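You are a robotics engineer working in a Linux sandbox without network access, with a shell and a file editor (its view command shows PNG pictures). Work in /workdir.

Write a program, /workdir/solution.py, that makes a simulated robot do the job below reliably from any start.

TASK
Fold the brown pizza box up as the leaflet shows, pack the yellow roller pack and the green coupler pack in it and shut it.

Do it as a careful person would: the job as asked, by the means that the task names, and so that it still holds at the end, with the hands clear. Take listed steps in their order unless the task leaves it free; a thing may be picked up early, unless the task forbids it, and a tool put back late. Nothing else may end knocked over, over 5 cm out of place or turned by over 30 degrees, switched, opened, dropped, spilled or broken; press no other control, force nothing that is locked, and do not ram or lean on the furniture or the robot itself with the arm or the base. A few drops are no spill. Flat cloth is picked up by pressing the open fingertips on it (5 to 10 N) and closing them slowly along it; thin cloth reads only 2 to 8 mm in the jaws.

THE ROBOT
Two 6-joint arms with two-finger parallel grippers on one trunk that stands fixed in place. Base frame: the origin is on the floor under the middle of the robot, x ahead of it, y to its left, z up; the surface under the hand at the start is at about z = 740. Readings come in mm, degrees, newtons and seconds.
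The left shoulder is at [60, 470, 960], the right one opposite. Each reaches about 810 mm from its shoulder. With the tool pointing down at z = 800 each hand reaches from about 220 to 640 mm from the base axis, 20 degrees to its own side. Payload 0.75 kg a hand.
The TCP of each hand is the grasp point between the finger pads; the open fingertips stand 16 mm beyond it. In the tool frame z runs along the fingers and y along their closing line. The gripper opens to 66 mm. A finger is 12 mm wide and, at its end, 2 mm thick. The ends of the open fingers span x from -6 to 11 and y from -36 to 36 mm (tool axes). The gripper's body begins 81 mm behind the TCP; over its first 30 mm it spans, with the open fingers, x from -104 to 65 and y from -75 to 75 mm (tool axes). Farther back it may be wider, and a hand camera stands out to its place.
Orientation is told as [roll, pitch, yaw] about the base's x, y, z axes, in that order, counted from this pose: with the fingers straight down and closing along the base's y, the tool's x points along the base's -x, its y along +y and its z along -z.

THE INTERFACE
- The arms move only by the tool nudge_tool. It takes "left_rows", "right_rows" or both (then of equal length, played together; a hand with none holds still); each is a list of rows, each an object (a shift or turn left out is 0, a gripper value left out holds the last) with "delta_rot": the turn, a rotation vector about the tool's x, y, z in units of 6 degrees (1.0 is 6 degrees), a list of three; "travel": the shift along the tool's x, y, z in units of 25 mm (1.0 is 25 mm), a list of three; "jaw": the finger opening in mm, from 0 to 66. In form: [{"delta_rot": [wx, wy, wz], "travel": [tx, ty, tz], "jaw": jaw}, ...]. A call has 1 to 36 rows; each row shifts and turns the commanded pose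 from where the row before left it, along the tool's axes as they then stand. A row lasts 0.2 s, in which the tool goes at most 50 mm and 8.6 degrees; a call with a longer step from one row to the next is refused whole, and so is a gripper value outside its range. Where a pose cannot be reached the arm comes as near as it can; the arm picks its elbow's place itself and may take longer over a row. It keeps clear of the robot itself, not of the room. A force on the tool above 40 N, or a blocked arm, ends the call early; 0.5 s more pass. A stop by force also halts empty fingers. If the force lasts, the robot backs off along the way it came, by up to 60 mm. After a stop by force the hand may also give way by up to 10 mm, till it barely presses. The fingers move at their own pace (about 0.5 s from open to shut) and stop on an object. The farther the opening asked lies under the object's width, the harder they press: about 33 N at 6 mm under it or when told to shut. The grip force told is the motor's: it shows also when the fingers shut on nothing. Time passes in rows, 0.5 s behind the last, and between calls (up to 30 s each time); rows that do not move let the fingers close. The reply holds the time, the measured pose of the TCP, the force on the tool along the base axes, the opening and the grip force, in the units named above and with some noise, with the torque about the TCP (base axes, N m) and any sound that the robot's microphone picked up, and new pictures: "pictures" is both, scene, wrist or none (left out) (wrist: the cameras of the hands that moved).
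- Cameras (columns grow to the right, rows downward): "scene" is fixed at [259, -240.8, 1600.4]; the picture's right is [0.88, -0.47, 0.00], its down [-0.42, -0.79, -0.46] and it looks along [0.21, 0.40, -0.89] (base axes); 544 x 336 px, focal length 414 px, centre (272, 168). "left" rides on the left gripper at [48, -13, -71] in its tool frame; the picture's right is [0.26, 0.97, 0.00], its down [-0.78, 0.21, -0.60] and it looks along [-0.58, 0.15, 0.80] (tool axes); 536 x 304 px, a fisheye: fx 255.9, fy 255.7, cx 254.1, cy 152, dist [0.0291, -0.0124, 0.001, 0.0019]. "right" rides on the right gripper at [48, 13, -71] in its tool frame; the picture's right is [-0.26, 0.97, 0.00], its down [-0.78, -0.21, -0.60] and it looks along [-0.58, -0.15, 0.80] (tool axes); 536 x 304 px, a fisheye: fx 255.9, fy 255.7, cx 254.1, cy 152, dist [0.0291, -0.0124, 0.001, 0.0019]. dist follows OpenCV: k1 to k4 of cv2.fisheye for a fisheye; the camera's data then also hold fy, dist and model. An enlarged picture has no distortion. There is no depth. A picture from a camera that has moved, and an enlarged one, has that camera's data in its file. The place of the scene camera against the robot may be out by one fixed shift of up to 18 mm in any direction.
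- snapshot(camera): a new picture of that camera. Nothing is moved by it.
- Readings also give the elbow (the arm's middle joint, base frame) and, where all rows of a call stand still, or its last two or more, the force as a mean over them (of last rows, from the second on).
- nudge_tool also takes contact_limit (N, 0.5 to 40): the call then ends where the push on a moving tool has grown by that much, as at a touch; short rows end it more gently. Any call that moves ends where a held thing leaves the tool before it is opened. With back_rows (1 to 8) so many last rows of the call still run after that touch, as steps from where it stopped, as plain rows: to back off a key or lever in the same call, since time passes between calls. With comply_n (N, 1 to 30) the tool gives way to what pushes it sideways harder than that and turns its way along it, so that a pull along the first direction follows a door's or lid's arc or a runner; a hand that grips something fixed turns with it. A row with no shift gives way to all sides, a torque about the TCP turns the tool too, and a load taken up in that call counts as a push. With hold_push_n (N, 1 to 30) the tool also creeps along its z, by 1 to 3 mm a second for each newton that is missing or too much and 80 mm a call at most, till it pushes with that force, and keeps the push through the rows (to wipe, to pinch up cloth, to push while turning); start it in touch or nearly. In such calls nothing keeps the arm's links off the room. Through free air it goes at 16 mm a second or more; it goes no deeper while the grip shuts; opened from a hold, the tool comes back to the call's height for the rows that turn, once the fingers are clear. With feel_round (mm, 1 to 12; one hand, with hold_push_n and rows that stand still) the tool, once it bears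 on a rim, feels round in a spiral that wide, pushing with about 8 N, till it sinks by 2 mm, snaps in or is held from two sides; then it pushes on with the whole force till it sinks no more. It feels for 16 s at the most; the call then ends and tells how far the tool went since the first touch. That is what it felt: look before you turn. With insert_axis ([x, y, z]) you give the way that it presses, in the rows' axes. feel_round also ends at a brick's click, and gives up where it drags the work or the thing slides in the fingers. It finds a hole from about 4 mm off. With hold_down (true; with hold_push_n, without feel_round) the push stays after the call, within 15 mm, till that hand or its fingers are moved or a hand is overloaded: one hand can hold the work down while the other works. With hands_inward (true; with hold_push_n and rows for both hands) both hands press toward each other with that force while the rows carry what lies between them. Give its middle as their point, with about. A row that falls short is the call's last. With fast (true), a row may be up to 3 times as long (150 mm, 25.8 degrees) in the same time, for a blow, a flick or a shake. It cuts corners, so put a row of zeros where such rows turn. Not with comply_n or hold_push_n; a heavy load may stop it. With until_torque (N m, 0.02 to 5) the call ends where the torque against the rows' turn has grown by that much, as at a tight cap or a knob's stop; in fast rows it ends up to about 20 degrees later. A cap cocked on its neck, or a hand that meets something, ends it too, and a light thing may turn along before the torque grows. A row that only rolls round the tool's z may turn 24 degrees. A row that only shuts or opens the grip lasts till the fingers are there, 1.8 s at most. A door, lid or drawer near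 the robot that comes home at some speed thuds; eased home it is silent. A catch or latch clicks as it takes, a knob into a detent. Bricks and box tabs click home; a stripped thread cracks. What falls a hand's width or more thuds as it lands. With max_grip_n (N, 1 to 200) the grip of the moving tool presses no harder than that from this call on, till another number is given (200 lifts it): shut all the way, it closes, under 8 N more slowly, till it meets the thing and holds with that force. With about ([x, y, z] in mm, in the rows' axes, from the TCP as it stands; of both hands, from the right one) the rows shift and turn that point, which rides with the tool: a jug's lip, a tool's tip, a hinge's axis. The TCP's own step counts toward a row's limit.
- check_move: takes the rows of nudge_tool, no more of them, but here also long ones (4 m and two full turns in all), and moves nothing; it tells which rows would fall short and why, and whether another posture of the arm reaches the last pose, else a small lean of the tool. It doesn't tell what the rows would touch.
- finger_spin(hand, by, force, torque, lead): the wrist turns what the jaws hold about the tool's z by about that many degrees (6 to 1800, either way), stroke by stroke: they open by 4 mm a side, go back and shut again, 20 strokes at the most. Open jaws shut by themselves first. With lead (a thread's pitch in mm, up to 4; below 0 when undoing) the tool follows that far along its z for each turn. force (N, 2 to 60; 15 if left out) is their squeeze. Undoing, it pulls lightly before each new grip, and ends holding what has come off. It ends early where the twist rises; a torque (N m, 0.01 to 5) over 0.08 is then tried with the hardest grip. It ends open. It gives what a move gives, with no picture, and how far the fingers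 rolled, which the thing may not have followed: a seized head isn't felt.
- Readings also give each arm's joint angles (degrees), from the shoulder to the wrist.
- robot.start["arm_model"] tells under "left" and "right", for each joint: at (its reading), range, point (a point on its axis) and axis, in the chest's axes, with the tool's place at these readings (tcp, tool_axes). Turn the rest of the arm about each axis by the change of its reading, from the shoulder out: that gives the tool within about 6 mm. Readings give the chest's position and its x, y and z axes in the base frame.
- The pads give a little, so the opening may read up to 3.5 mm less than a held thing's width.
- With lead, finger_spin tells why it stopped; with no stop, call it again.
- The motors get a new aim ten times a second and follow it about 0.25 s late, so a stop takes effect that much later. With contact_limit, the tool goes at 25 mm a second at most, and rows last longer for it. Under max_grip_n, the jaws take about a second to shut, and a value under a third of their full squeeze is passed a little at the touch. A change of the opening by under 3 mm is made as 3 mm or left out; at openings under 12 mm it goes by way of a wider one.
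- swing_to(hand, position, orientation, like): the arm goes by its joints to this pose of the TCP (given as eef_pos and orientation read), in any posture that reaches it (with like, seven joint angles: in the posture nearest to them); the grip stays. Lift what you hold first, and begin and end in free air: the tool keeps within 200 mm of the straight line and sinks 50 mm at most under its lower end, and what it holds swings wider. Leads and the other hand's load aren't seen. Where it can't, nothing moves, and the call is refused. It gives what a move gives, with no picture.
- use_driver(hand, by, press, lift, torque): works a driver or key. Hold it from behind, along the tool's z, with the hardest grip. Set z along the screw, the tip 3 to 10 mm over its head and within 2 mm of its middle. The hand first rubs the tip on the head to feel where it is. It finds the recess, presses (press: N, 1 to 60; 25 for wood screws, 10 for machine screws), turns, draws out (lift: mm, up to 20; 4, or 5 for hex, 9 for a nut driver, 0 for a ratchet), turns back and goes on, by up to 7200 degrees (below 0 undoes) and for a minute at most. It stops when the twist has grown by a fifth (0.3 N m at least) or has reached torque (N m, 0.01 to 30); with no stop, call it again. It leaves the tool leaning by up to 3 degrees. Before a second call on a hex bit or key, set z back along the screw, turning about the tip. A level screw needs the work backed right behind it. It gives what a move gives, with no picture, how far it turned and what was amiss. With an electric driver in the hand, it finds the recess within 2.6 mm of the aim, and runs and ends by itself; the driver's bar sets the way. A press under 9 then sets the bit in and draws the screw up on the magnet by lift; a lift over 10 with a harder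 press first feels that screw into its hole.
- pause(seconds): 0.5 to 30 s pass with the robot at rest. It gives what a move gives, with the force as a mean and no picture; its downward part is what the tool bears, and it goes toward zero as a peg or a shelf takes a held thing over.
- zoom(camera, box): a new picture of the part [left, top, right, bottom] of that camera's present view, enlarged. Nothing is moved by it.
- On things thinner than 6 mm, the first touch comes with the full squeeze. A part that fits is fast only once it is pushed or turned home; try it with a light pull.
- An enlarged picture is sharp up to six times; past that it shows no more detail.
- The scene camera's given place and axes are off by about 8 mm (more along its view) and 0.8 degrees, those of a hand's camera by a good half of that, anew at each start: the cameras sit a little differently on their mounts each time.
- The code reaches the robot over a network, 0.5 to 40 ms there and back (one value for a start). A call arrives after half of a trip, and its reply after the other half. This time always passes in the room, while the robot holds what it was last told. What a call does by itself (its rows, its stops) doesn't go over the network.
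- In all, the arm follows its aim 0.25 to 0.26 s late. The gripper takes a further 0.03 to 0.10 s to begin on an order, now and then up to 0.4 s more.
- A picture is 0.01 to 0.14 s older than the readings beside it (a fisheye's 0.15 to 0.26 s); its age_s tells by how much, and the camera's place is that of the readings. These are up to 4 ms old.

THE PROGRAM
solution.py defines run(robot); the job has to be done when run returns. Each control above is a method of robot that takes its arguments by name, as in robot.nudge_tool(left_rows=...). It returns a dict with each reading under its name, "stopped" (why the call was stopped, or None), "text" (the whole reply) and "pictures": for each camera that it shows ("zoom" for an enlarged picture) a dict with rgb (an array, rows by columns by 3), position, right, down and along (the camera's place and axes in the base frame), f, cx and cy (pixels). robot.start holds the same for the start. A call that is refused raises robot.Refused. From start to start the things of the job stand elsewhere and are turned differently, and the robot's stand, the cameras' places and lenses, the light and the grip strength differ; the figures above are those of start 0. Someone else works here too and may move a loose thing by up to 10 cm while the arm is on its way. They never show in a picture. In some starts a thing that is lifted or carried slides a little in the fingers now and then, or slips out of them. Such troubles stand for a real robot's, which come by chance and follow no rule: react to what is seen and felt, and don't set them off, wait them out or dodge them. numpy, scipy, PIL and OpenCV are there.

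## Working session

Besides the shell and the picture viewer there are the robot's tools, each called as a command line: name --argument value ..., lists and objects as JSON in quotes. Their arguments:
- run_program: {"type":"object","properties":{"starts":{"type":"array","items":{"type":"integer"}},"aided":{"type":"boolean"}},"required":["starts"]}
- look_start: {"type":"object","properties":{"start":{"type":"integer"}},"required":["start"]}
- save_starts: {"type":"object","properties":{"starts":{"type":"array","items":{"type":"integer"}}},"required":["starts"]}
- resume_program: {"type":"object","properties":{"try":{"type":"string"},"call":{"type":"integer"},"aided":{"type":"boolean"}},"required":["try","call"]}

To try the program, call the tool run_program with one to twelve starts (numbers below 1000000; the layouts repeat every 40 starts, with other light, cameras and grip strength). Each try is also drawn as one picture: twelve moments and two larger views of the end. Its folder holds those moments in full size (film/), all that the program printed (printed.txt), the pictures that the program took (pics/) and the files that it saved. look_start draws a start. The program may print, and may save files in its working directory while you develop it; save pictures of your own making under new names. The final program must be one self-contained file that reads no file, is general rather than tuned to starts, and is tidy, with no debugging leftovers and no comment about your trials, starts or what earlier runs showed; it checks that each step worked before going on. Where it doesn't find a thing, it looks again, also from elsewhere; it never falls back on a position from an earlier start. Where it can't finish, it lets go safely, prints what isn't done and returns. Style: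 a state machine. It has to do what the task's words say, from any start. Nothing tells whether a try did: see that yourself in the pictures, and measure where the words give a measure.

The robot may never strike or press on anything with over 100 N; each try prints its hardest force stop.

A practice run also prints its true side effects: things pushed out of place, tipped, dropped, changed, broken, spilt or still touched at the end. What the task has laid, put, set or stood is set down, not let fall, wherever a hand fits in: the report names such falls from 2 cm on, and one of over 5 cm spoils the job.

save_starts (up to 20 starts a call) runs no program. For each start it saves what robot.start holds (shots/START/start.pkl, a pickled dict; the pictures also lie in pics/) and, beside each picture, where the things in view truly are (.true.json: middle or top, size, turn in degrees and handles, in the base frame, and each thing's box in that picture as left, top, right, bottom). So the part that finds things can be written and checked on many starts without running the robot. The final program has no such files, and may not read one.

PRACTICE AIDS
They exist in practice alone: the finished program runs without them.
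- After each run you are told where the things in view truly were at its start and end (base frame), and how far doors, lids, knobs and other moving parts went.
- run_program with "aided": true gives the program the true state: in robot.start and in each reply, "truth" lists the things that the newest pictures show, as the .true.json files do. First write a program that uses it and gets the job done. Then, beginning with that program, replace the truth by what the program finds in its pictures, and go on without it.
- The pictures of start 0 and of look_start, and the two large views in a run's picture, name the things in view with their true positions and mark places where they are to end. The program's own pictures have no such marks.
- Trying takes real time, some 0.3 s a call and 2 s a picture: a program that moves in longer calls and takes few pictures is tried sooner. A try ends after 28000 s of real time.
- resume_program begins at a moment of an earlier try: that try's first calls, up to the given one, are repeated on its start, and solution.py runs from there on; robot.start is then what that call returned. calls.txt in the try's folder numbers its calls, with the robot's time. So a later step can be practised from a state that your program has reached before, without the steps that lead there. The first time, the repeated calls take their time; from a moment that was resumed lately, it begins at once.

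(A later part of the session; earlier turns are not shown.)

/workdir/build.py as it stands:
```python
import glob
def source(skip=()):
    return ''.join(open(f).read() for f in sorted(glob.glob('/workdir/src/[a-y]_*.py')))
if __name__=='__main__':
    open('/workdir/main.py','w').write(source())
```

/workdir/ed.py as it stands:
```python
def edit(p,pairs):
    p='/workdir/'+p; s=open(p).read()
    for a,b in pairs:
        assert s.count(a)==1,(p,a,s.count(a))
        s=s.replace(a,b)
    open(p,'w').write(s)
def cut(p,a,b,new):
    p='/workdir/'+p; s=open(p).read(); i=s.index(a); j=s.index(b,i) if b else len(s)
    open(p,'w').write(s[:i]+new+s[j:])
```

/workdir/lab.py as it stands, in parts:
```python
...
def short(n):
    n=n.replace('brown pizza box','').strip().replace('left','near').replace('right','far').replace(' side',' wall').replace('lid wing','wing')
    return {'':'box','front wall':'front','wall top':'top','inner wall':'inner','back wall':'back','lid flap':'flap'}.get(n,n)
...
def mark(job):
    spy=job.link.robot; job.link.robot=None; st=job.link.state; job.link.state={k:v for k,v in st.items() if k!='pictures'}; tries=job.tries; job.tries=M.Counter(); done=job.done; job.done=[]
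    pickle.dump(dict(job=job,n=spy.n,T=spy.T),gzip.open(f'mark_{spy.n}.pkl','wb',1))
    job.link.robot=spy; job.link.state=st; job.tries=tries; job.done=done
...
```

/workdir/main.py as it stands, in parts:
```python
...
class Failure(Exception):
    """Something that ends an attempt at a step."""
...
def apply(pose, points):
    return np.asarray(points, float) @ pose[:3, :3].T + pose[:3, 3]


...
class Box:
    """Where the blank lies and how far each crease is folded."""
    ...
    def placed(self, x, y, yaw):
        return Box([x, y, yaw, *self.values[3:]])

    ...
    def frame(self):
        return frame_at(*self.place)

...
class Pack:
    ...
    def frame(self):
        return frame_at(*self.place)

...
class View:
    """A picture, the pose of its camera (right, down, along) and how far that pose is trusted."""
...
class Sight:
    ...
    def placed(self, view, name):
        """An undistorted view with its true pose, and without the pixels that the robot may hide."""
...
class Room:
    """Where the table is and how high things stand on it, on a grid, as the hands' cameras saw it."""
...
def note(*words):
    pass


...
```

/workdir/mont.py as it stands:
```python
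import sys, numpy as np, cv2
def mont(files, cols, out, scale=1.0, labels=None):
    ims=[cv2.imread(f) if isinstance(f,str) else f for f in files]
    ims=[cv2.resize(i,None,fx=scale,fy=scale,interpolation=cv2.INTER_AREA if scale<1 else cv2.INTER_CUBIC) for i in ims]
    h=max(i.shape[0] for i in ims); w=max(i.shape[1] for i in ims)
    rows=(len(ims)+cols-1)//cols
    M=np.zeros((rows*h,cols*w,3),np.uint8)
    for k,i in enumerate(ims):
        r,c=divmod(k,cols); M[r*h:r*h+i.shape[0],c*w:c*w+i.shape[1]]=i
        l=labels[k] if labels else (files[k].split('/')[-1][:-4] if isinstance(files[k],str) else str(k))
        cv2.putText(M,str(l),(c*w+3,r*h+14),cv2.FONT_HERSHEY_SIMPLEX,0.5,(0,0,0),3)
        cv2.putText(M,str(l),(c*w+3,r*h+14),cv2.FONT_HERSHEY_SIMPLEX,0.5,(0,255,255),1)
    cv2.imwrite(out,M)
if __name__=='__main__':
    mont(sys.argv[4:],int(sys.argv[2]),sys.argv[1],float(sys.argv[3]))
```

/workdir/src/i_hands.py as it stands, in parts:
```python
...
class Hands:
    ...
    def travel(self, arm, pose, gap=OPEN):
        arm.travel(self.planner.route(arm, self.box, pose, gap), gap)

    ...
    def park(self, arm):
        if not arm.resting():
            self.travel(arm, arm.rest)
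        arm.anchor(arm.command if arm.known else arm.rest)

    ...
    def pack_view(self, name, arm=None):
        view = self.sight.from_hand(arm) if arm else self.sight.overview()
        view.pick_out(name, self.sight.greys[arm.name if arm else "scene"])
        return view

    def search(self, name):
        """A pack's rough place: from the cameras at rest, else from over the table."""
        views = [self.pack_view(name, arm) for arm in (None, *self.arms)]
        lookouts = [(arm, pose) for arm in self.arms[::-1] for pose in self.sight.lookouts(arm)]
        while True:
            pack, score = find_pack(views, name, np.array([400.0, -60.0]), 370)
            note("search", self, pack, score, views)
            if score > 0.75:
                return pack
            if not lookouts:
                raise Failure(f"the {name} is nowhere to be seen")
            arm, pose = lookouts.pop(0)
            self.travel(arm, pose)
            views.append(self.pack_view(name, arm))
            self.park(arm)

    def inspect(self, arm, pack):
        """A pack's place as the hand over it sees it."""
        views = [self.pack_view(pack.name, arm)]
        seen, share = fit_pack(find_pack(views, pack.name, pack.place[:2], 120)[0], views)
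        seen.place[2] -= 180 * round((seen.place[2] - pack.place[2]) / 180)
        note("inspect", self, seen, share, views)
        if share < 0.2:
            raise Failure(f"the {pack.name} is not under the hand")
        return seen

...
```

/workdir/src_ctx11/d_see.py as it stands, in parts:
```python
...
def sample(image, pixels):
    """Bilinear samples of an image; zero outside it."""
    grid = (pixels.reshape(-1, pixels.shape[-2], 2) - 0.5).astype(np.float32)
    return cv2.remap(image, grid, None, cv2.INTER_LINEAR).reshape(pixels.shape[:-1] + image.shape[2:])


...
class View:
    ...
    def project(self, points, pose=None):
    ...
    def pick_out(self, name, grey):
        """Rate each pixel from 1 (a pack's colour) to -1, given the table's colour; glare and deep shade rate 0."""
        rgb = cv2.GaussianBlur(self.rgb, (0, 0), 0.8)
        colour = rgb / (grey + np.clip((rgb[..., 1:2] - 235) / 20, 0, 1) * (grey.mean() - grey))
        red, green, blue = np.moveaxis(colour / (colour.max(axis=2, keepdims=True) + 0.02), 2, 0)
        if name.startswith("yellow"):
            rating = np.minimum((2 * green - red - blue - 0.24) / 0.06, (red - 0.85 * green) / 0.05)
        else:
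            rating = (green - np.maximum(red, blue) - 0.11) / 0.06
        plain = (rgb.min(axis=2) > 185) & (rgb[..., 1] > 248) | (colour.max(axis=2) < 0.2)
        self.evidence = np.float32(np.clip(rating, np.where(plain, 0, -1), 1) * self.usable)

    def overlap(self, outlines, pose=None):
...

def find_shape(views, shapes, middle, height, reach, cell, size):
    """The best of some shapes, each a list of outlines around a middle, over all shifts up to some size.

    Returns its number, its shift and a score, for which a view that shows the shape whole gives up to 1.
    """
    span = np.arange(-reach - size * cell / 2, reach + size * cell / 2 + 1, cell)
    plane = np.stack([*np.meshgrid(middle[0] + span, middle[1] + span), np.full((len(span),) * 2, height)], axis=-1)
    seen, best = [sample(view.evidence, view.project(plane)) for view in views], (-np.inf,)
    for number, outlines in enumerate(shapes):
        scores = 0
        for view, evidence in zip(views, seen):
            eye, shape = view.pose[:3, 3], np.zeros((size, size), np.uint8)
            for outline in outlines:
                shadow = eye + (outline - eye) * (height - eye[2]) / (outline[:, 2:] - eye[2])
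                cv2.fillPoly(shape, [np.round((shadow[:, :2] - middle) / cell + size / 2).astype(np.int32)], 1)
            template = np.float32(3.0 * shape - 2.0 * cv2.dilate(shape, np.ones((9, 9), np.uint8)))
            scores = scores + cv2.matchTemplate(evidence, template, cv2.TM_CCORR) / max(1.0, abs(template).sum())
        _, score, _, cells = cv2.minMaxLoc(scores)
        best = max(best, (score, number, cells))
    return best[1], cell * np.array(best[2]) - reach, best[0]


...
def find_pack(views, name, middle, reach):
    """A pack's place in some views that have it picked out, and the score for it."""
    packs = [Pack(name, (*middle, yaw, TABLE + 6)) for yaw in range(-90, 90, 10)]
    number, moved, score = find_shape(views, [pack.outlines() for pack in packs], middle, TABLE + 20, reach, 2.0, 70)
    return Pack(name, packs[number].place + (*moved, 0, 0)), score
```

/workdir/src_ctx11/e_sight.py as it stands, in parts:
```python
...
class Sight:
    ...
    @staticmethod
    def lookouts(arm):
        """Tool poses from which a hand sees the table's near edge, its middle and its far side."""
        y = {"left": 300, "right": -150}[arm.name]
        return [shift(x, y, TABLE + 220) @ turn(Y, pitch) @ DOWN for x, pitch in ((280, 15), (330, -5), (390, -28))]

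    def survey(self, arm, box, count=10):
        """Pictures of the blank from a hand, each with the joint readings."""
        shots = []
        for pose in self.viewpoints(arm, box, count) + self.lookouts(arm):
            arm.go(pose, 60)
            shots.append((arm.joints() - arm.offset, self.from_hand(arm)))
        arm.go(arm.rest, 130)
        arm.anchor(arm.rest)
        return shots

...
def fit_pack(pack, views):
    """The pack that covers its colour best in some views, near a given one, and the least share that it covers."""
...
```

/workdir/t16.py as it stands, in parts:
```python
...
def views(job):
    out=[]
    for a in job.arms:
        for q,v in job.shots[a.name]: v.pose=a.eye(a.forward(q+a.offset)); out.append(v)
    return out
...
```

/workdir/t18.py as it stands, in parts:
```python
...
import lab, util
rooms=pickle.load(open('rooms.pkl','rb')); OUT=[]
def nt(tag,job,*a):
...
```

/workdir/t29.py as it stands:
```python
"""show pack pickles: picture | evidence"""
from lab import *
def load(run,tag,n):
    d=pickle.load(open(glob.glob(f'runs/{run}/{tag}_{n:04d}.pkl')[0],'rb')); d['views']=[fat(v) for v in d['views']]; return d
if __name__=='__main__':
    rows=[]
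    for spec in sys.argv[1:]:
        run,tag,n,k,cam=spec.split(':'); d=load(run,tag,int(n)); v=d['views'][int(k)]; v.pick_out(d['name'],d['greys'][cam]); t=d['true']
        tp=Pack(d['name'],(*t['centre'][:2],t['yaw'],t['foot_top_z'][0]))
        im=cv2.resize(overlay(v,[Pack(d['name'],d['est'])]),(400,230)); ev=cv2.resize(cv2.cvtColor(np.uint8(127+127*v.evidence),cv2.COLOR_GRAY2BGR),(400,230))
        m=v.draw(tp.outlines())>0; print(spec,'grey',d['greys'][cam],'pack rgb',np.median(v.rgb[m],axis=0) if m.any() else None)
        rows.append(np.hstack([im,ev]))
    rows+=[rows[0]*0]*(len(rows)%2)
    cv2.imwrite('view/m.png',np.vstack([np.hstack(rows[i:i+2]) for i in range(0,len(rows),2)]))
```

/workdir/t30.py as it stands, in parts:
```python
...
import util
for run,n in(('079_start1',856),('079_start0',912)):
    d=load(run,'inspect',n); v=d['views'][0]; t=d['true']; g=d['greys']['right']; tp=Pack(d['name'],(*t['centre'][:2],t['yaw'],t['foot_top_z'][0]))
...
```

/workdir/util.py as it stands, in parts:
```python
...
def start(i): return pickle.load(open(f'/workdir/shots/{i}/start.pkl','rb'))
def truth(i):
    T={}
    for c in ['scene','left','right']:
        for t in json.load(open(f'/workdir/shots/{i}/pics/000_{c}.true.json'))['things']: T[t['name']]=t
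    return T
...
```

```bash
cd /workdir && python3 - <<'EOF'
from ed import *
edit('src/d_see.py',[
('''        plain = (rgb.min(axis=2) > 185) & (rgb[..., 1] > 248) | (colour.max(axis=2) < 0.2)
        self.evidence = np.float32(np.clip(rating, np.where(plain, 0, -1), 1) * self.usable)
''','''        glare = ((colour[..., 1] > 1.17) | (rgb[..., 1] > 248)) & (green > 0.9 * red)
        self.evidence = np.float32(np.clip(rating, np.where(glare | (colour.max(axis=2) < 0.2), -0.1, -1), 1) * self.usable)
'''),
('glare and deep shade rate 0."""','glare and deep shade rate about 0."""'),
('def find_shape(views, shapes, middle, height, reach, cell, size):','def find_shape(views, shapes, middle, height, reach, cell, size, least=-1.0):'),
('''    Returns its number, its shift and a score, for which a view that shows the shape whole gives up to 1.
''','''    Returns its number, its shift and a score, to which each view gives up to 1; evidence counts down to least.
'''),
('[sample(view.evidence, view.project(plane)) for view in views]','[np.maximum(sample(view.evidence, view.project(plane)), least) for view in views]'),
('TABLE + 20, reach, 2.0, 70)','TABLE + 20, reach, 2.0, 70, 0.0)'),
])
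edit('src/e_sight.py',[
('''    def lookouts(arm):
        """Tool poses from which a hand sees the table's near edge, its middle and its far side."""
        y = {"left": 300, "right": -150}[arm.name]
''','''    def lookouts(y):
        """Tool poses from which a hand sees the table's near edge, its middle and its far side."""
'''),
('self.lookouts(arm):','self.lookouts({"left": 300, "right": -150}[arm.name]):'),
])
cut('src/i_hands.py','        lookouts = [(arm, pose)','    def inspect(','''        left, right = self.arms
        pack, score = find_pack(views, name, np.array([400.0, -60.0]), 370)
        for arm, y in ((right, -230), (right, -340), (right, -60), (left, 150)):
            if score < 0.3:
                for pose in self.sight.lookouts(y):
                    self.travel(arm, pose)
                    views.append(self.pack_view(name, arm))
                self.park(arm)
                pack, score = find_pack(views, name, np.array([400.0, -60.0]), 370)
        note("search", self, pack, score, views)
        if score < 0.1:
            raise Failure(f"the {name} is nowhere to be seen")
        return pack

''')
EOF
cat > t31.py <<'EOF'
from t29 import *
for f in sorted(glob.glob('runs/07[1-9]*/inspect*.pkl')+glob.glob('runs/07[1-9]*/search*.pkl')):
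    run=f.split('/')[1]; tag,n=f.split('/')[2][:-4].split('_'); d=load(run,tag,int(n)); t=d['true']
    if not t or 'greys' not in d or run=='079_start1' and int(n)>870: continue
    V=d['views']; tr=np.r_[t['centre'][:2],t['yaw'],t['foot_top_z'][0]]
    for k,v in enumerate(V): v.pick_out(d['name'],d['greys']['right' if tag=='inspect' or k>2 else ('scene','left','right')[k]])
    if tag=='search': p,s=find_pack(V,d['name'],np.array([400.,-60]),370)
    else: p,s=fit_pack(find_pack(V,d['name'],tr[:2],120)[0],V)
    e=p.place-tr; e[2]=(e[2]+90)%180-90; print(run[4:].replace('start',''),tag[0],n,d['name'][0],e.round().astype(int).tolist(),round(s,2),end=' | ')
EOF
python3 t31.py
```

```text
6 i 0800 y [0, -4, -1, -5] 0.52 | 6 i 0812 y [0, -5, -2, -5] 0.57 | 6 i 0824 y [-1, -7, -2, 0] 0.58 | 6 s 0798 y [2, -1, 1, -3] 0.68 | 6 s 0810 y [0, 1, -9, -3] 0.69 | 6 s 0822 y [0, 1, -9, -3] 0.69 | 6 i 0803 y [-2, -3, 0, -5] 0.49 | 6 i 0807 y [-5, -9, -1, 0] 0.66 | 6 i 0825 y [0, -3, -1, -3] 0.59 | 6 i 0837 g [-3, -4, 0, 0] 0.71 | 6 i 0840 g [-3, -5, 0, 0] 0.75 | 6 i 0856 g [0, -4, 0, -3] 0.96 | 6 s 0801 y [2, -1, 1, -3] 0.68 | 6 s 0835 g [-3, 1, -9, -3] 0.38 | 2 i 0941 y [6, 6, 1, -5] 0.51 | 2 i 0943 y [5, 1, 0, 0] 0.62 | 2 i 0958 y [3, 2, 0, -3] 0.72 | 2 i 0988 g [5, 3, 0, 0] 0.81 | 2 i 0990 g [5, 2, 0, 0] 0.95 | 2 i 1004 g [3, 1, 0, -3] 0.98 | 2 s 0939 y [5, -1, -3, -3] 0.55 | 2 s 0968 g [8, -1, -3, -3] 0.39 | 0 i 0893 y [1, -2, -1, 0] 0.78 | 0 i 0896 y [-11, -14, -82, -9] 0.37 | 0 i 0912 y [-11, -13, -90, -3] 0.2 | 0 i 0924 y [0, -4, 0, -3] 0.91 | 0 i 0926 y [1, 0, 0, 1] 0.78 | 0 i 0940 y [0, -3, 1, -3] 0.72 | 0 i 0969 g [1, 0, -1, 0] 0.96 | 0 i 0973 g [-5, -7, -87, -9] 0.5 | 0 i 0976 g [0, -1, -1, 0] 0.55 | 0 i 0979 g [-1, -1, 0, -5] 0.89 | 0 i 0983 g [-4, -9, -86, -9] 0.56 | 0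 i 0996 g [0, -1, 0, -3] 0.62 | 0 s 0891 y [1, -1, 3, -3] 0.69 | 0 s 0922 y [0, -1, 1, 3] 0.56 | 0 s 0950 g [0, 2, 3, -3] 0.71 | 1 i 0856 y [-3, 5, 1, -9] 0.34 | 1 i 0868 y [-4, 3, 0, -9] 0.43 | 1 s 0839 y [-3, 0, 0, -3] 0.68 | 1 s 0866 y [-3, 0, 0, -3] 0.68 | 33 s 0861 y [-7, -13, 85, -3] 0.19 | 33 s 0867 y [-7, -13, 85, -3] 0.2 | 33 s 0871 y [5, 3, -5, -3] 0.24 | 33 s 0877 y [-7, -13, 85, -3] 0.21 | 33 s 0881 y [5, 3, -5, -3] 0.26 | 33 s 0887 y [-7, -11, 85, -3] 0.21 | 33 s 0891 y [5, 3, -5, -3] 0.25 | 33 s 0897 y [-7, -11, 85, -3] 0.21 | 33 s 0903 y [-7, -11, 85, -3] 0.21 | 33 s 0907 y [5, 1, -5, -3] 0.27 | 33 s 0913 y [-7, -13, 85, -3] 0.22 | 33 s 0917 y [5, 1, -5, -3] 0.28 | 7 i 0819 y [4, 2, 0, -5] 0.97 | 7 i 0822 y [1, -2, 1, 0] 0.71 | 7 i 0837 y [2, 0, -1, -3] 0.88 | 7 s 0795 y [10, -6, 17, -3] 0.09 | 7 s 0799 y [4, -2, 7, -3] 0.34 | 7 s 0847 g [-373, -116, 7, -3] 0.0 | 7 s 0851 g [7, 2, 17, -3] 0.26 | 7 s 0857 g [-373, -116, 7, -3] 0.0 | 7 s 0861 g [7, 4, 17, -3] 0.26 | 7 s 0867 g [-373, -116, 7, -3] 0.0 | 7 s 0871 g [9, 4, 17, -3] 0.27 | 7 s 0877 g [-373, -116, 7, -3] 0.0 | 7 s 0881 g [7, 4, 17, -3] 0.27 | 7 s 0887 g [-373, -116, 7, -3] 0.0 | 7 s 0891 g [9, 2, 17, -3] 0.27 | 7 s 0897 g [-373, -116, 7, -3] 0.0 | 7 s 0901 g [7, 4, 17, -3] 0.27 | 7 s 0907 g [-373, -116, 7, -3] 0.0 | 7 s 0911 g [9, 6, 17, -3] 0.26 | 
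```

```bash
cd /workdir && awk '/== 558/{f=1} /== 699/{f=0} f' runs/079_start33/log.txt | grep -vE "^  [0-9]+ look .* back=[0-9]+±[0-9.]+ lid=[0-9]+±[0-9.]+ *$|pressed|^TROUBLE" | cut -c1-175 | sed 's/; the commanded.*//' | head -40
```

```text
== 558 bend_wing FWg t 992 1285
plan 10.9 [367.9  57.3  -1. ] left Carry FWg tip[117 194 122] z[-4 -3 -9] y[-6 -7  5] crowd 0.0 hold  tip[  0 -78  59] z[ 0  3 -9] y[10  0  0]
     571 play l e [ 1  1 -1] g 59.8 F 18 [0, 26, 29] held [-0.2 -0.3 -0. ] 0.3
  ! 572 nudge_tool stopped in row 6 (left hand): the held thing left the tool
  ! 573 nudge_tool stopped in row 1 (left hand): the held thing left the tool
  ! 574 nudge_tool stopped in row 2 (left hand): the held thing left the tool
  587 look [365.1  62.3  -3.7] err [-1.4  2.2  0.7] fit 296 back=30±0.5 lid=29±0.6 FWg=-0±0.7 | FWg=4? back=32? lid=27?
== 590 bend_wing FWg t 1046 1333
plan 18.7 [390.  36.  27.] left Carry FWg tip[117 187 127] z[-6  0 -8] y[ 6  7 -4] crowd 0.0 hold  tip[ 0 25  6] z[  2   3 -10] y[ 9 -5  0]
shift left Carry FW tip[ 92 -30  30] z[  0  -3 -10] y[10  0  0] [365.1  62.3  -3.7] -> [390.  36.  27.]
     594 play l e [1 0 1] g 39.9 F 13 [0, 29, 30]
     596 gripped l e [ 2 -1  2] g 1.9 F 14
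     599 shifted l e [ 0 -3  2] g 1.9 F 15
plan 3.7 [388.6  35.7  26.4] left Carry FWg tip[117 187 127] z[-6  0 -8] y[ 6  7 -4] crowd 0.0 hold  tip[ 0 25  6] z[  2   3 -10] y[ 9 -5  0]
     619 play l e [0 1 2] g 59.8 F 13 [0, 29, 30] held [-0.7 -0.6  0.1] 0.0
  ! 622 nudge_tool stopped in row 6 (left hand): the held thing left the tool
  ! 623 nudge_tool stopped in row 1 (left hand): the held thing left the tool
  636 look [390.4  37.4  23.2] err [-0.6  2.3  0.7] fit 344 back=29±0.4 lid=26±0.4 FWg=3±0.6 | FWg=2? back=30? lid=25?
== 639 bend_wing FWg t 1122 1403
plan 8.3 [390.5  37.4  23.3] left Carry FWg tip[117 193 123] z[-5 -1 -8] y[ 6  7 -5] crowd 4.4 hold  tip[  0 -78  60] z[ 0  5 -9] y[10  0  0]
     649 play l e [-1  0  0] g 59.8 F 4 [3, 26, 29] held [ 0.2 -0.2 -0.1] 0.1
  ! 650 nudge_tool stopped in row 6 (left hand): the held thing left the tool
  ! 651 nudge_tool stopped in row 1 (left hand): the held thing left the tool
  ! 652 nudge_tool stopped in row 2 (left hand): the held thing left the tool
  664 look [384.3  41.3  22. ] err [-0.9  2.3  0.7] fit 336 back=30±0.4 lid=28±0.5 FWg=2±0.7 | FWg=8? back=31? lid=27?
== 667 bend_wing FWg t 1162 1442
plan 14.8 [384.3  41.8  22. ] left Carry FWg tip[117 186 127] z[-6  0 -8] y[ 6  7 -4] crowd 0.0 hold  tip[  0 -78  59] z[ 0  3 -9] y[10  0  0]
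     679 play l e [1 1 0] g 60.1 F 16 [2, 29, 30] held [-0.1 -0.2 -0.1] 0.3
     681 gripped l e [ 2 -1  1] g 2.1 F 2 held [-0.1 -0.3 -0.2] 0.3
     682 play l e [2 1 0] g 1.9 F 14 [125, 29, 45] held [-0.  -1.1 -0.2] 0.3
     683 dwelt l e [2 1 0] g 1.9 F 12 held [-0.  -1.4 -0.2] 0.3
     684 play l e [ 1 -1 -1] g 1.9 F 16 [76, 29, 30] held [-0.2 -0.7 -0.2] 0.4
  699 look [383.7  41.1  21.8] err [-1.   2.1  0.7] fit 317 back=28±0.5 lid=29±0.6 FWg=68±0.4 | FWg=70? back=29? lid=27?
```

```bash
cd /workdir && awk '/== 368/{f=1} /== 553/{f=0} f' runs/079_start14/log.txt | grep -vE "pressed|^TROUBLE|play|gripped|shifted" | cut -c1-165 | sed 's/; the commanded.*//; s/ held .*//; s/(the readings.*//' | tail -n +12 | head -52
```

```text
     404 insist r e [5 1 1] g 66.0 F 10 [10, 9, 8] 0.0
     405 insist r e [ 4 -3 -2] g 49.5 F 8 [22, 14, 12] -0.4
     406 insist r e [ 4 -2  1] g 32.0 F 6 [42, 17, 13] 0.5
     407 insist r e [3 0 2] g 29.0 F 14 [65, 17, 13] 0.7
     408 insist r e [ 3 -2  0] g 29.0 F 15 [89, 17, 13] 0.5
     409 insist r e [ 3 -3 -1] g 29.4 F 13 [95, 17, 13] 1.4
     410 insist r e [4 0 2] g 29.4 F 16 [95, 17, 13] 2.9
     411 insist r e [4 0 2] g 29.4 F 14 [95, 17, 13] 3.1
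     412 insist r e [4 1 2] g 29.4 F 14 [95, 17, 13] 3.1
     413 insist r e [4 1 2] g 29.4 F 12 [95, 17, 13] 3.1
     414 insist r e [4 1 2] g 29.4 F 6 [95, 17, 13] 2.9
  428 look [358.  107.5 -17.1] err [ 2.   1.5 -0.1] fit 407 front=51±0.9 top=10±6.7 inner=7±5.9 | front=51? top=11 inner=1
== 428 curl_front t 762 1027
plan 25.6 [342.  72.  -9.] right Curl front,top,inner tip[   0 -193   75] z[  0   0 -10] y[  0 -10   0] crowd 0.0 hold  tip[-40  85   6] z[ -2  -3 -10] y[-9  5  0]
shift left Carry FW tip[ 94 -30  30] z[-1 -3 -9] y[10  0 -1] [358.  107.5 -17.1] -> [342.  72.  -9.]
  431 look [357.4 107.4 -17.1] err [ 1.6  1.4 -0. ] fit 205 
  447 look [345.7  72.4  -9. ] err [2.8 0.1 0. ] fit 363 
plan 14.0 [345.7  72.4  -9. ] right Curl front,top,inner tip[   0 -193   75] z[  0   0 -10] y[  0 -10   0] crowd 0.0 hold  tip[-40  85   6] z[ -2  -3 -10] y[-9  5  0
  450 look [345.4  71.8  -8.9] err [ 2.4 -0.6  0.2] fit 205 
  457 look [346.1  70.6  -9. ] err [ 2.3 -0.4  0.3] fit 187 
     461 insist r e [1 4 3] g 66.0 F 10 [58, 12, 7] 0.0
     462 insist r e [1 2 0] g 66.0 F 12 [74, 16, 7] -1.4
     463 insist r e [ 0 -1  0] g 65.7 F 14 [90, 20, 7] -2.2
     464 insist r e [1 0 0] g 65.3 F 16 [90, 39, 8] -1.9
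     465 insist r e [ 1 -1  2] g 65.7 F 14 [90, 58, 10] -1.7
     466 insist r e [ 1 -1  2] g 65.3 F 17 [90, 76, 11] -0.2
     467 insist r e [2 1 8] g 55.8 F 17 [90, 95, 12] 0.8
     468 insist r e [ 2 -3  1] g 43.9 F 13 [90, 96, 29] 4.1
     469 insist r e [1 1 6] g 36.3 F 12 [90, 97, 46] 4.4
     470 insist r e [-2  0 -7] g 31.4 F 13 [90, 97, 55] 6.5
  ! 471 nudge_tool stopped in row 2 (right hand): the
  483 look [343.   64.2 -10.4] err [ 3.4  3.  -0.4] fit 263 front=47±0.4 top=46±4.9 inner=40±5.6 | front=52 top=27 inner=61
  486 look [342.8  63.7 -10.3] err [ 3.2  2.5 -0.3] fit 261 
== 486 curl_front t 864 1137
plan 13.4 [342.8  63.7 -10.3] right Curl front,top,inner tip[   0 -108   85] z[  0   0 -10] y[  0 -10   0] crowd 0.0 hold  tip[-40  85   6] z[ -2  -3 -10] y[-9  5  0
  489 look [343.5  66.3 -10.5] err [ 3.7  4.9 -0.1] fit 157 
  496 look [342.8  63.  -10.1] err [2.6 1.8 0.1] fit 189 
     501 insist r e [-3  3 -2] g 27.7 F 11 [56, 46, 40] 0.0
     502 insist r e [-2  1 -1] g 50.5 F 12 [73, 46, 40] -3.0
     503 insist r e [-1  0  0] g 64.0 F 13 [90, 46, 40] -3.0
     504 insist r e [-2  2  8] g 56.8 F 18 [90, 66, 40] -3.0
  ! 505 nudge_tool stopped in row 4 (right hand): the force on the tool passed its limit at 40 N 
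  517 look [342.5  62.5 -10.1] err [ 2.   0.8 -0.1] fit 362 front=50±0.4 top=36±4.1 inner=54±4.3 | front=52 top=27 inner=61
  520 look [342.7  62.5 -10.1] err [ 2.1  0.8 -0.1] fit 359 
== 520 curl_front t 926 1200
plan 14.0 [342.7  62.5 -10.1] right Curl front,top,inner tip[   0 -104   85] z[  0   0 -10] y[ 0 10  0] crowd 0.0 hold  tip[-40  85   6] z[ -3  -2 -10] y[-5  9  0]
  523 look [343.4  64.4 -10.2] err [ 2.8  2.6 -0.1] fit 196 
  529 look [343.5  64.  -10. ] err [2.9 2.2 0.1] fit 177 
     534 insist r e [-1  2  2] g 28.7 F 13 [58, 36, 54] 0.0
     535 insist r e [-1 -1  0] g 48.8 F 13 [74, 36, 54] 0.3
     536 insist r e [ 1 -3 -1] g 65.7 F 13 [90, 36, 54] 0.3
     537 insist r e [ 1  1 13] g 53.5 F 19 [90, 55, 54] -0.2
```

```bash
cd /workdir && awk '/== 522/{f=1} /== 633/{f=0} f' runs/079_start16/log.txt | grep -vE "pressed|^TROUBLE|play|gripped|shifted" | cut -c1-165 | sed 's/; the commanded.*//; s/(the readings.*//' | awk '!/insist/ || NR%3==0' | head -30; python3 mont.py view/m.png 3 0.55 runs/079_start16/film/*0[0589]*.png runs/079_start16/film/*1[01]*.png; ls runs/079_start16/film | tr '\n' ' '
```

```text
== 522 raise_lid t 892 1326
plan 21.4 [342.  36.   0.] left Lift back,lid,flap tip[  6 308   5] z[  0  -1 -10] y[-2 10 -1] crowd 0.0 hold  tip[  0 -78  62] z[ 0  8 -6] y[10  0  0]
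shift left Carry FW tip[ 92 -30  30] z[  0  -3 -10] y[10  0  0] [321.5  72.   -0.1] -> [342.  36.   0.]
  525 look [320.8  72.5  -0. ] err [-0.8 -4.3  0.1] fit 212 
  538 look [343.8  38.2   0.3] err [-0.2 -5.1  0.3] fit 271 
plan 9.4 [343.8  38.2   0.3] left Lift back,lid,flap tip[  6 308   5] z[  0  -1 -10] y[-2 10 -1] crowd 0.0 hold  tip[  0 -78  62] z[ 0  8 -6] y[10  0  0]
  542 look [344.1  38.5   0.3] err [-0.1 -4.7  0.3] fit 169 
  548 look [344.4  38.8   0.4] err [-0.4 -4.4  0.4] fit 171 
     553 down l e [3 0 0] g 65.6 F 12 1.2 held [ -6.4 -10.3 -20.8] 2.0
     555 rock l e [ 4 -9  2] g 66.0 F 12 held [ -8.9  -8.5 -20.2] 2.1
     557 up l e [ 6 -6  3] g 66.0 F 11 held [ -5.3 -10.4 -20.6] 1.4
     558 insist l e [ 3 -4  4] g 66.0 F 10 [7, 6, 1] 0.0 held [ -6.  -10.1 -20.9] 1.9
     561 insist l e [2 5 2] g 49.0 F 6 [32, 14, 3] -2.1 held [ -4.5 -14.6 -24.7] 1.6
     564 insist l e [1 1 3] g 32.0 F 12 [67, 15, 3] 0.0 held [ -5.3 -14.9 -25.9] 1.8
     567 insist l e [0 1 4] g 31.6 F 16 [90, 26, 3] 0.8 held [ -8.3 -14.8 -27.2] 1.9
     570 insist l e [-1 -2  4] g 31.6 F 11 [90, 35, 3] 2.7 held [ -9.6 -12.  -25.9] 1.9
     573 insist l e [-1 -2  4] g 31.6 F 9 [90, 35, 3] 2.8 held [ -9.9 -12.  -25.9] 1.9
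  589 look [352.8  36.8  -3.7] err [-0.5 -4.9  0.3] fit 292 back=-2±0.6 lid=35±0.9 flap=1±1.2 | back=-2? lid=35? flap=1
== 589 raise_lid t 1015 1558
plan 4.0 [352.8  36.8  -3.7] left Lift back,lid,flap tip[  0 277 105] z[ 0 -3 -9] y[ 0  9 -3] crowd 0.0 hold  tip[  0 -78  62] z[ 0  8 -6] y[10  0  0]
  593 look [353.3  38.7  -3.8] err [-0.1 -3.1  0. ] fit 137 back=-2±0.6 lid=35±0.9
  599 look [353.3  38.3  -3.7] err [-0.1 -3.9  0.1] fit 148 back=-2±0.5 lid=35±0.8
     604 insist l e [ 1 -3  0] g 53.0 F 7 [6, 35, 1] 0.0 held [-1.5 -1.8 -2.4] -0.1
     607 insist l e [ 1  1 -1] g 29.2 F 9 [37, 35, 3] -1.3 held [-1.7 -2.4 -3.9] 0.2
     610 insist l e [ 0  0 -2] g 29.2 F 11 [72, 35, 3] -1.1 held [-1.6 -2.9 -4.8] 0.0
     613 insist l e [ 0 -1 -1] g 29.2 F 7 [90, 35, 3] -1.7 held [-0.5 -3.8 -5.4] 0.1
     616 insist l e [ 1 -1 -1] g 29.2 F 15 [90, 35, 3] -3.0 held [-0.4 -3.8 -5.8] -0.2
  633 look [352.8  35.9  -3.7] err [-1.1 -4.8  0.3] fit 298 back=-2±0.5 lid=39±0.8 flap=1±1.2 | back=-0? lid=38? flap=1
00_0s.png 01_39s.png 02_89s.png 03_136s.png 04_211s.png 05_348s.png 06_489s.png 07_753s.png 08_881s.png 09_1031s.png 10_1278s.png 11_1490s.png 
```

```bash
cd /workdir && python3 mont.py view/m.png 3 0.75 runs/079_start16/film/{00,04,05,06,09,11}_*.png; python3 -c "
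import cv2; print(cv2.imread('view/m.png').shape)"; awk '/== 75 /{f=1} /== 182/{f=0} f' runs/079_start16/log.txt | grep -E "plan|shift |look" | cut -c1-150 | awk 'NR<14'
```

```text
(600, 1440, 3)
plan 26.8 [318. 180.   0.] left Lift FW tip[119  26   5] z[ -1   0 -10] y[-10   2   1] crowd 0.0 hold  tip[-40 -25   7] z[ 0  5 -8] y[-10   0   0]
shift left Prop  tip[ 0 25  4] z[  0   0 -10] y[-9  5  0] [273.2 154.2 -33.3] -> [318. 180.   0.]
  78 look [273.  154.  -33.3] err [-1.8 -5.  -0. ] fit 237 
  90 look [313.9 189.8 -30.5] err [-1.1 -4.2 -0.5] fit 509 
plan 33.8 [318. 180.   0.] left Lift FW tip[119  26   5] z[ -1   0 -10] y[-10   2   1] crowd 0.0 hold  tip[-40 -25   7] z[ 0  5 -8] y[-10   0   0]
shift left Prop  tip[  0 -25   4] z[  0   0 -10] y[5 9 0] [313.9 189.8 -30.5] -> [318. 180.   0.]
  93 look [313.9 190.1 -30.5] err [-1.3 -3.9 -0.1] fit 266 
  106 look [330.4 173.3 -26.1] err [-0.6 -3.7 -0.1] fit 536 
plan 41.2 [318. 180.   0.] left Lift FW tip[119  26   5] z[ -1   0 -10] y[-10   2   1] crowd 0.0 hold  tip[-40 -25   7] z[ 0  5 -8] y[-10   0   0]
shift left Prop  tip[  0 -25   4] z[  0   0 -10] y[ 0 10  0] [330.4 173.3 -26.1] -> [318. 180.   0.]
  109 look [330.2 173.2 -26.1] err [-0.8 -3.8 -0. ] fit 290 
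  122 look [331.3 174.3 -25.9] err [-0.7 -3.7  0.1] fit 535 
plan 49.1 [318. 180.   0.] left Lift FW tip[119  26   5] z[ -1   0 -10] y[-10   2   1] crowd 0.0 hold  tip[-40 -25   7] z[ 0  5 -8] y[-10   0   0]
```

View /workdir/view/m.png

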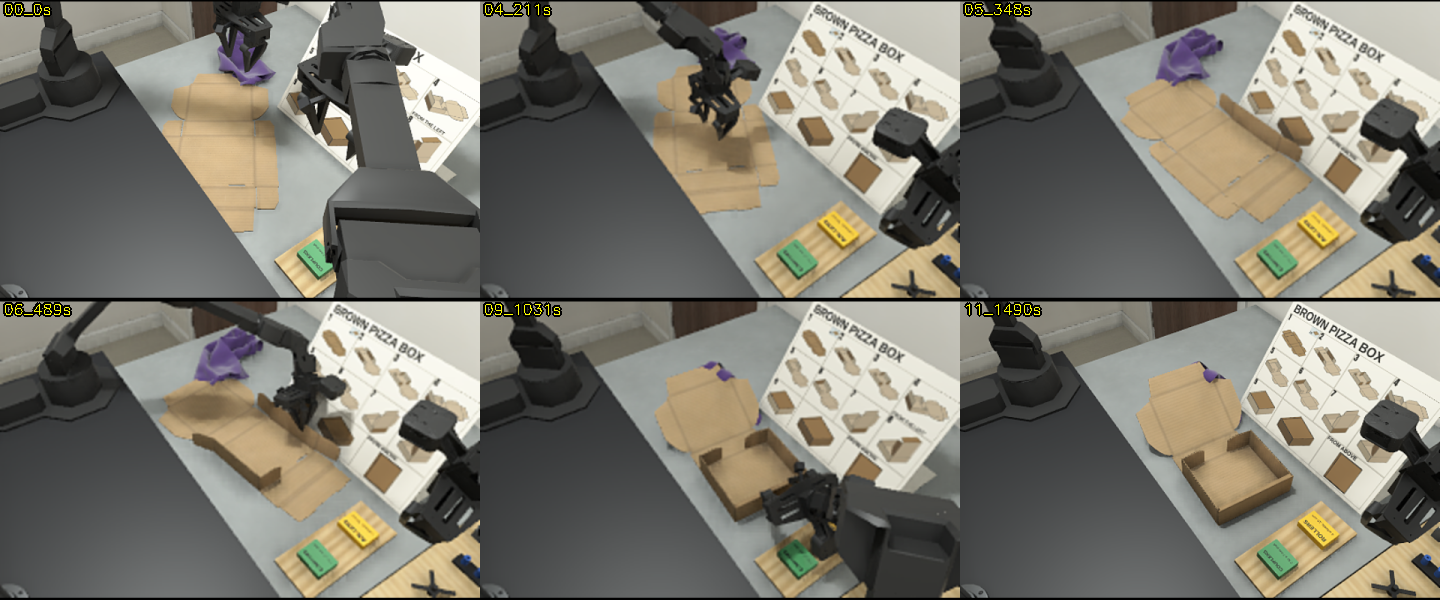

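```bash
cd /workdir && cat > t32.py <<'EOF'
from lab import *
import util
rooms=pickle.load(open('rooms.pkl','rb')); L=[]
for i in range(40):
    place,table,h=rooms[i]; c=Room.GRID[h[0]==60]; b=Box().placed(*place); P=apply(b.frame(),b.skeleton)[:,:2]; T=util.truth(i)
    d=np.linalg.norm(c[:,None]-P,axis=2).min() if len(c) else 999
    L.append((round(d),i,T['brown pizza box']['centre'][2] if 'brown pizza box' in T else T.get('box',{}).get('centre',[0,0,0])[2]))
print(sorted(L))
ims=[]
for d,i,z in sorted(L)[:8]:
    place=rooms[i][0]; b=Box().placed(*place); v=View(util.start(i)['pictures']['scene']); c=v.project(apply(b.frame(),[[0,330,0]]))[0]
    im=cv2.getRectSubPix(v.rgb[...,::-1].astype(np.uint8).copy(),(150,130),tuple(map(float,c))); im=cv2.resize(im,None,fx=2.2,fy=2.2,interpolation=cv2.INTER_CUBIC); cv2.putText(im,str(i),(5,20),0,.7,(0,255,255),2); ims.append(im)
cv2.imwrite('view/m.png',np.vstack([np.hstack(ims[:4]),np.hstack(ims[4:])]))
EOF
python3 t32.py
```

```text
[(1, 10, 742.0), (1, 16, 742.0), (1, 23, 742.0), (2, 22, 742.0), (2, 29, 742.0), (4, 19, 742.0), (4, 36, 742.0), (5, 4, 742.0), (12, 31, 741.0), (13, 28, 741.0), (17, 12, 741.0), (23, 25, 741.0), (23, 38, 741.0), (25, 5, 741.0), (40, 33, 741.0), (52, 7, 741.0), (59, 0, 741.0), (59, 34, 741.0), (64, 24, 741.0), (69, 20, 741.0), (76, 27, 741.0), (83, 26, 741.0), (84, 30, 741.0), (86, 6, 741.0), (88, 18, 741.0), (88, 37, 741.0), (97, 3, 741.0), (107, 21, 741.0), (109, 32, 741.0), (115, 9, 741.0), (115, 17, 741.0), (122, 35, 741.0), (125, 2, 741.0), (129, 11, 741.0), (131, 15, 741.0), (134, 8, 741.0), (142, 13, 741.0), (148, 14, 741.0), (150, 1, 741.0), (155, 39, 741.0)]
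```

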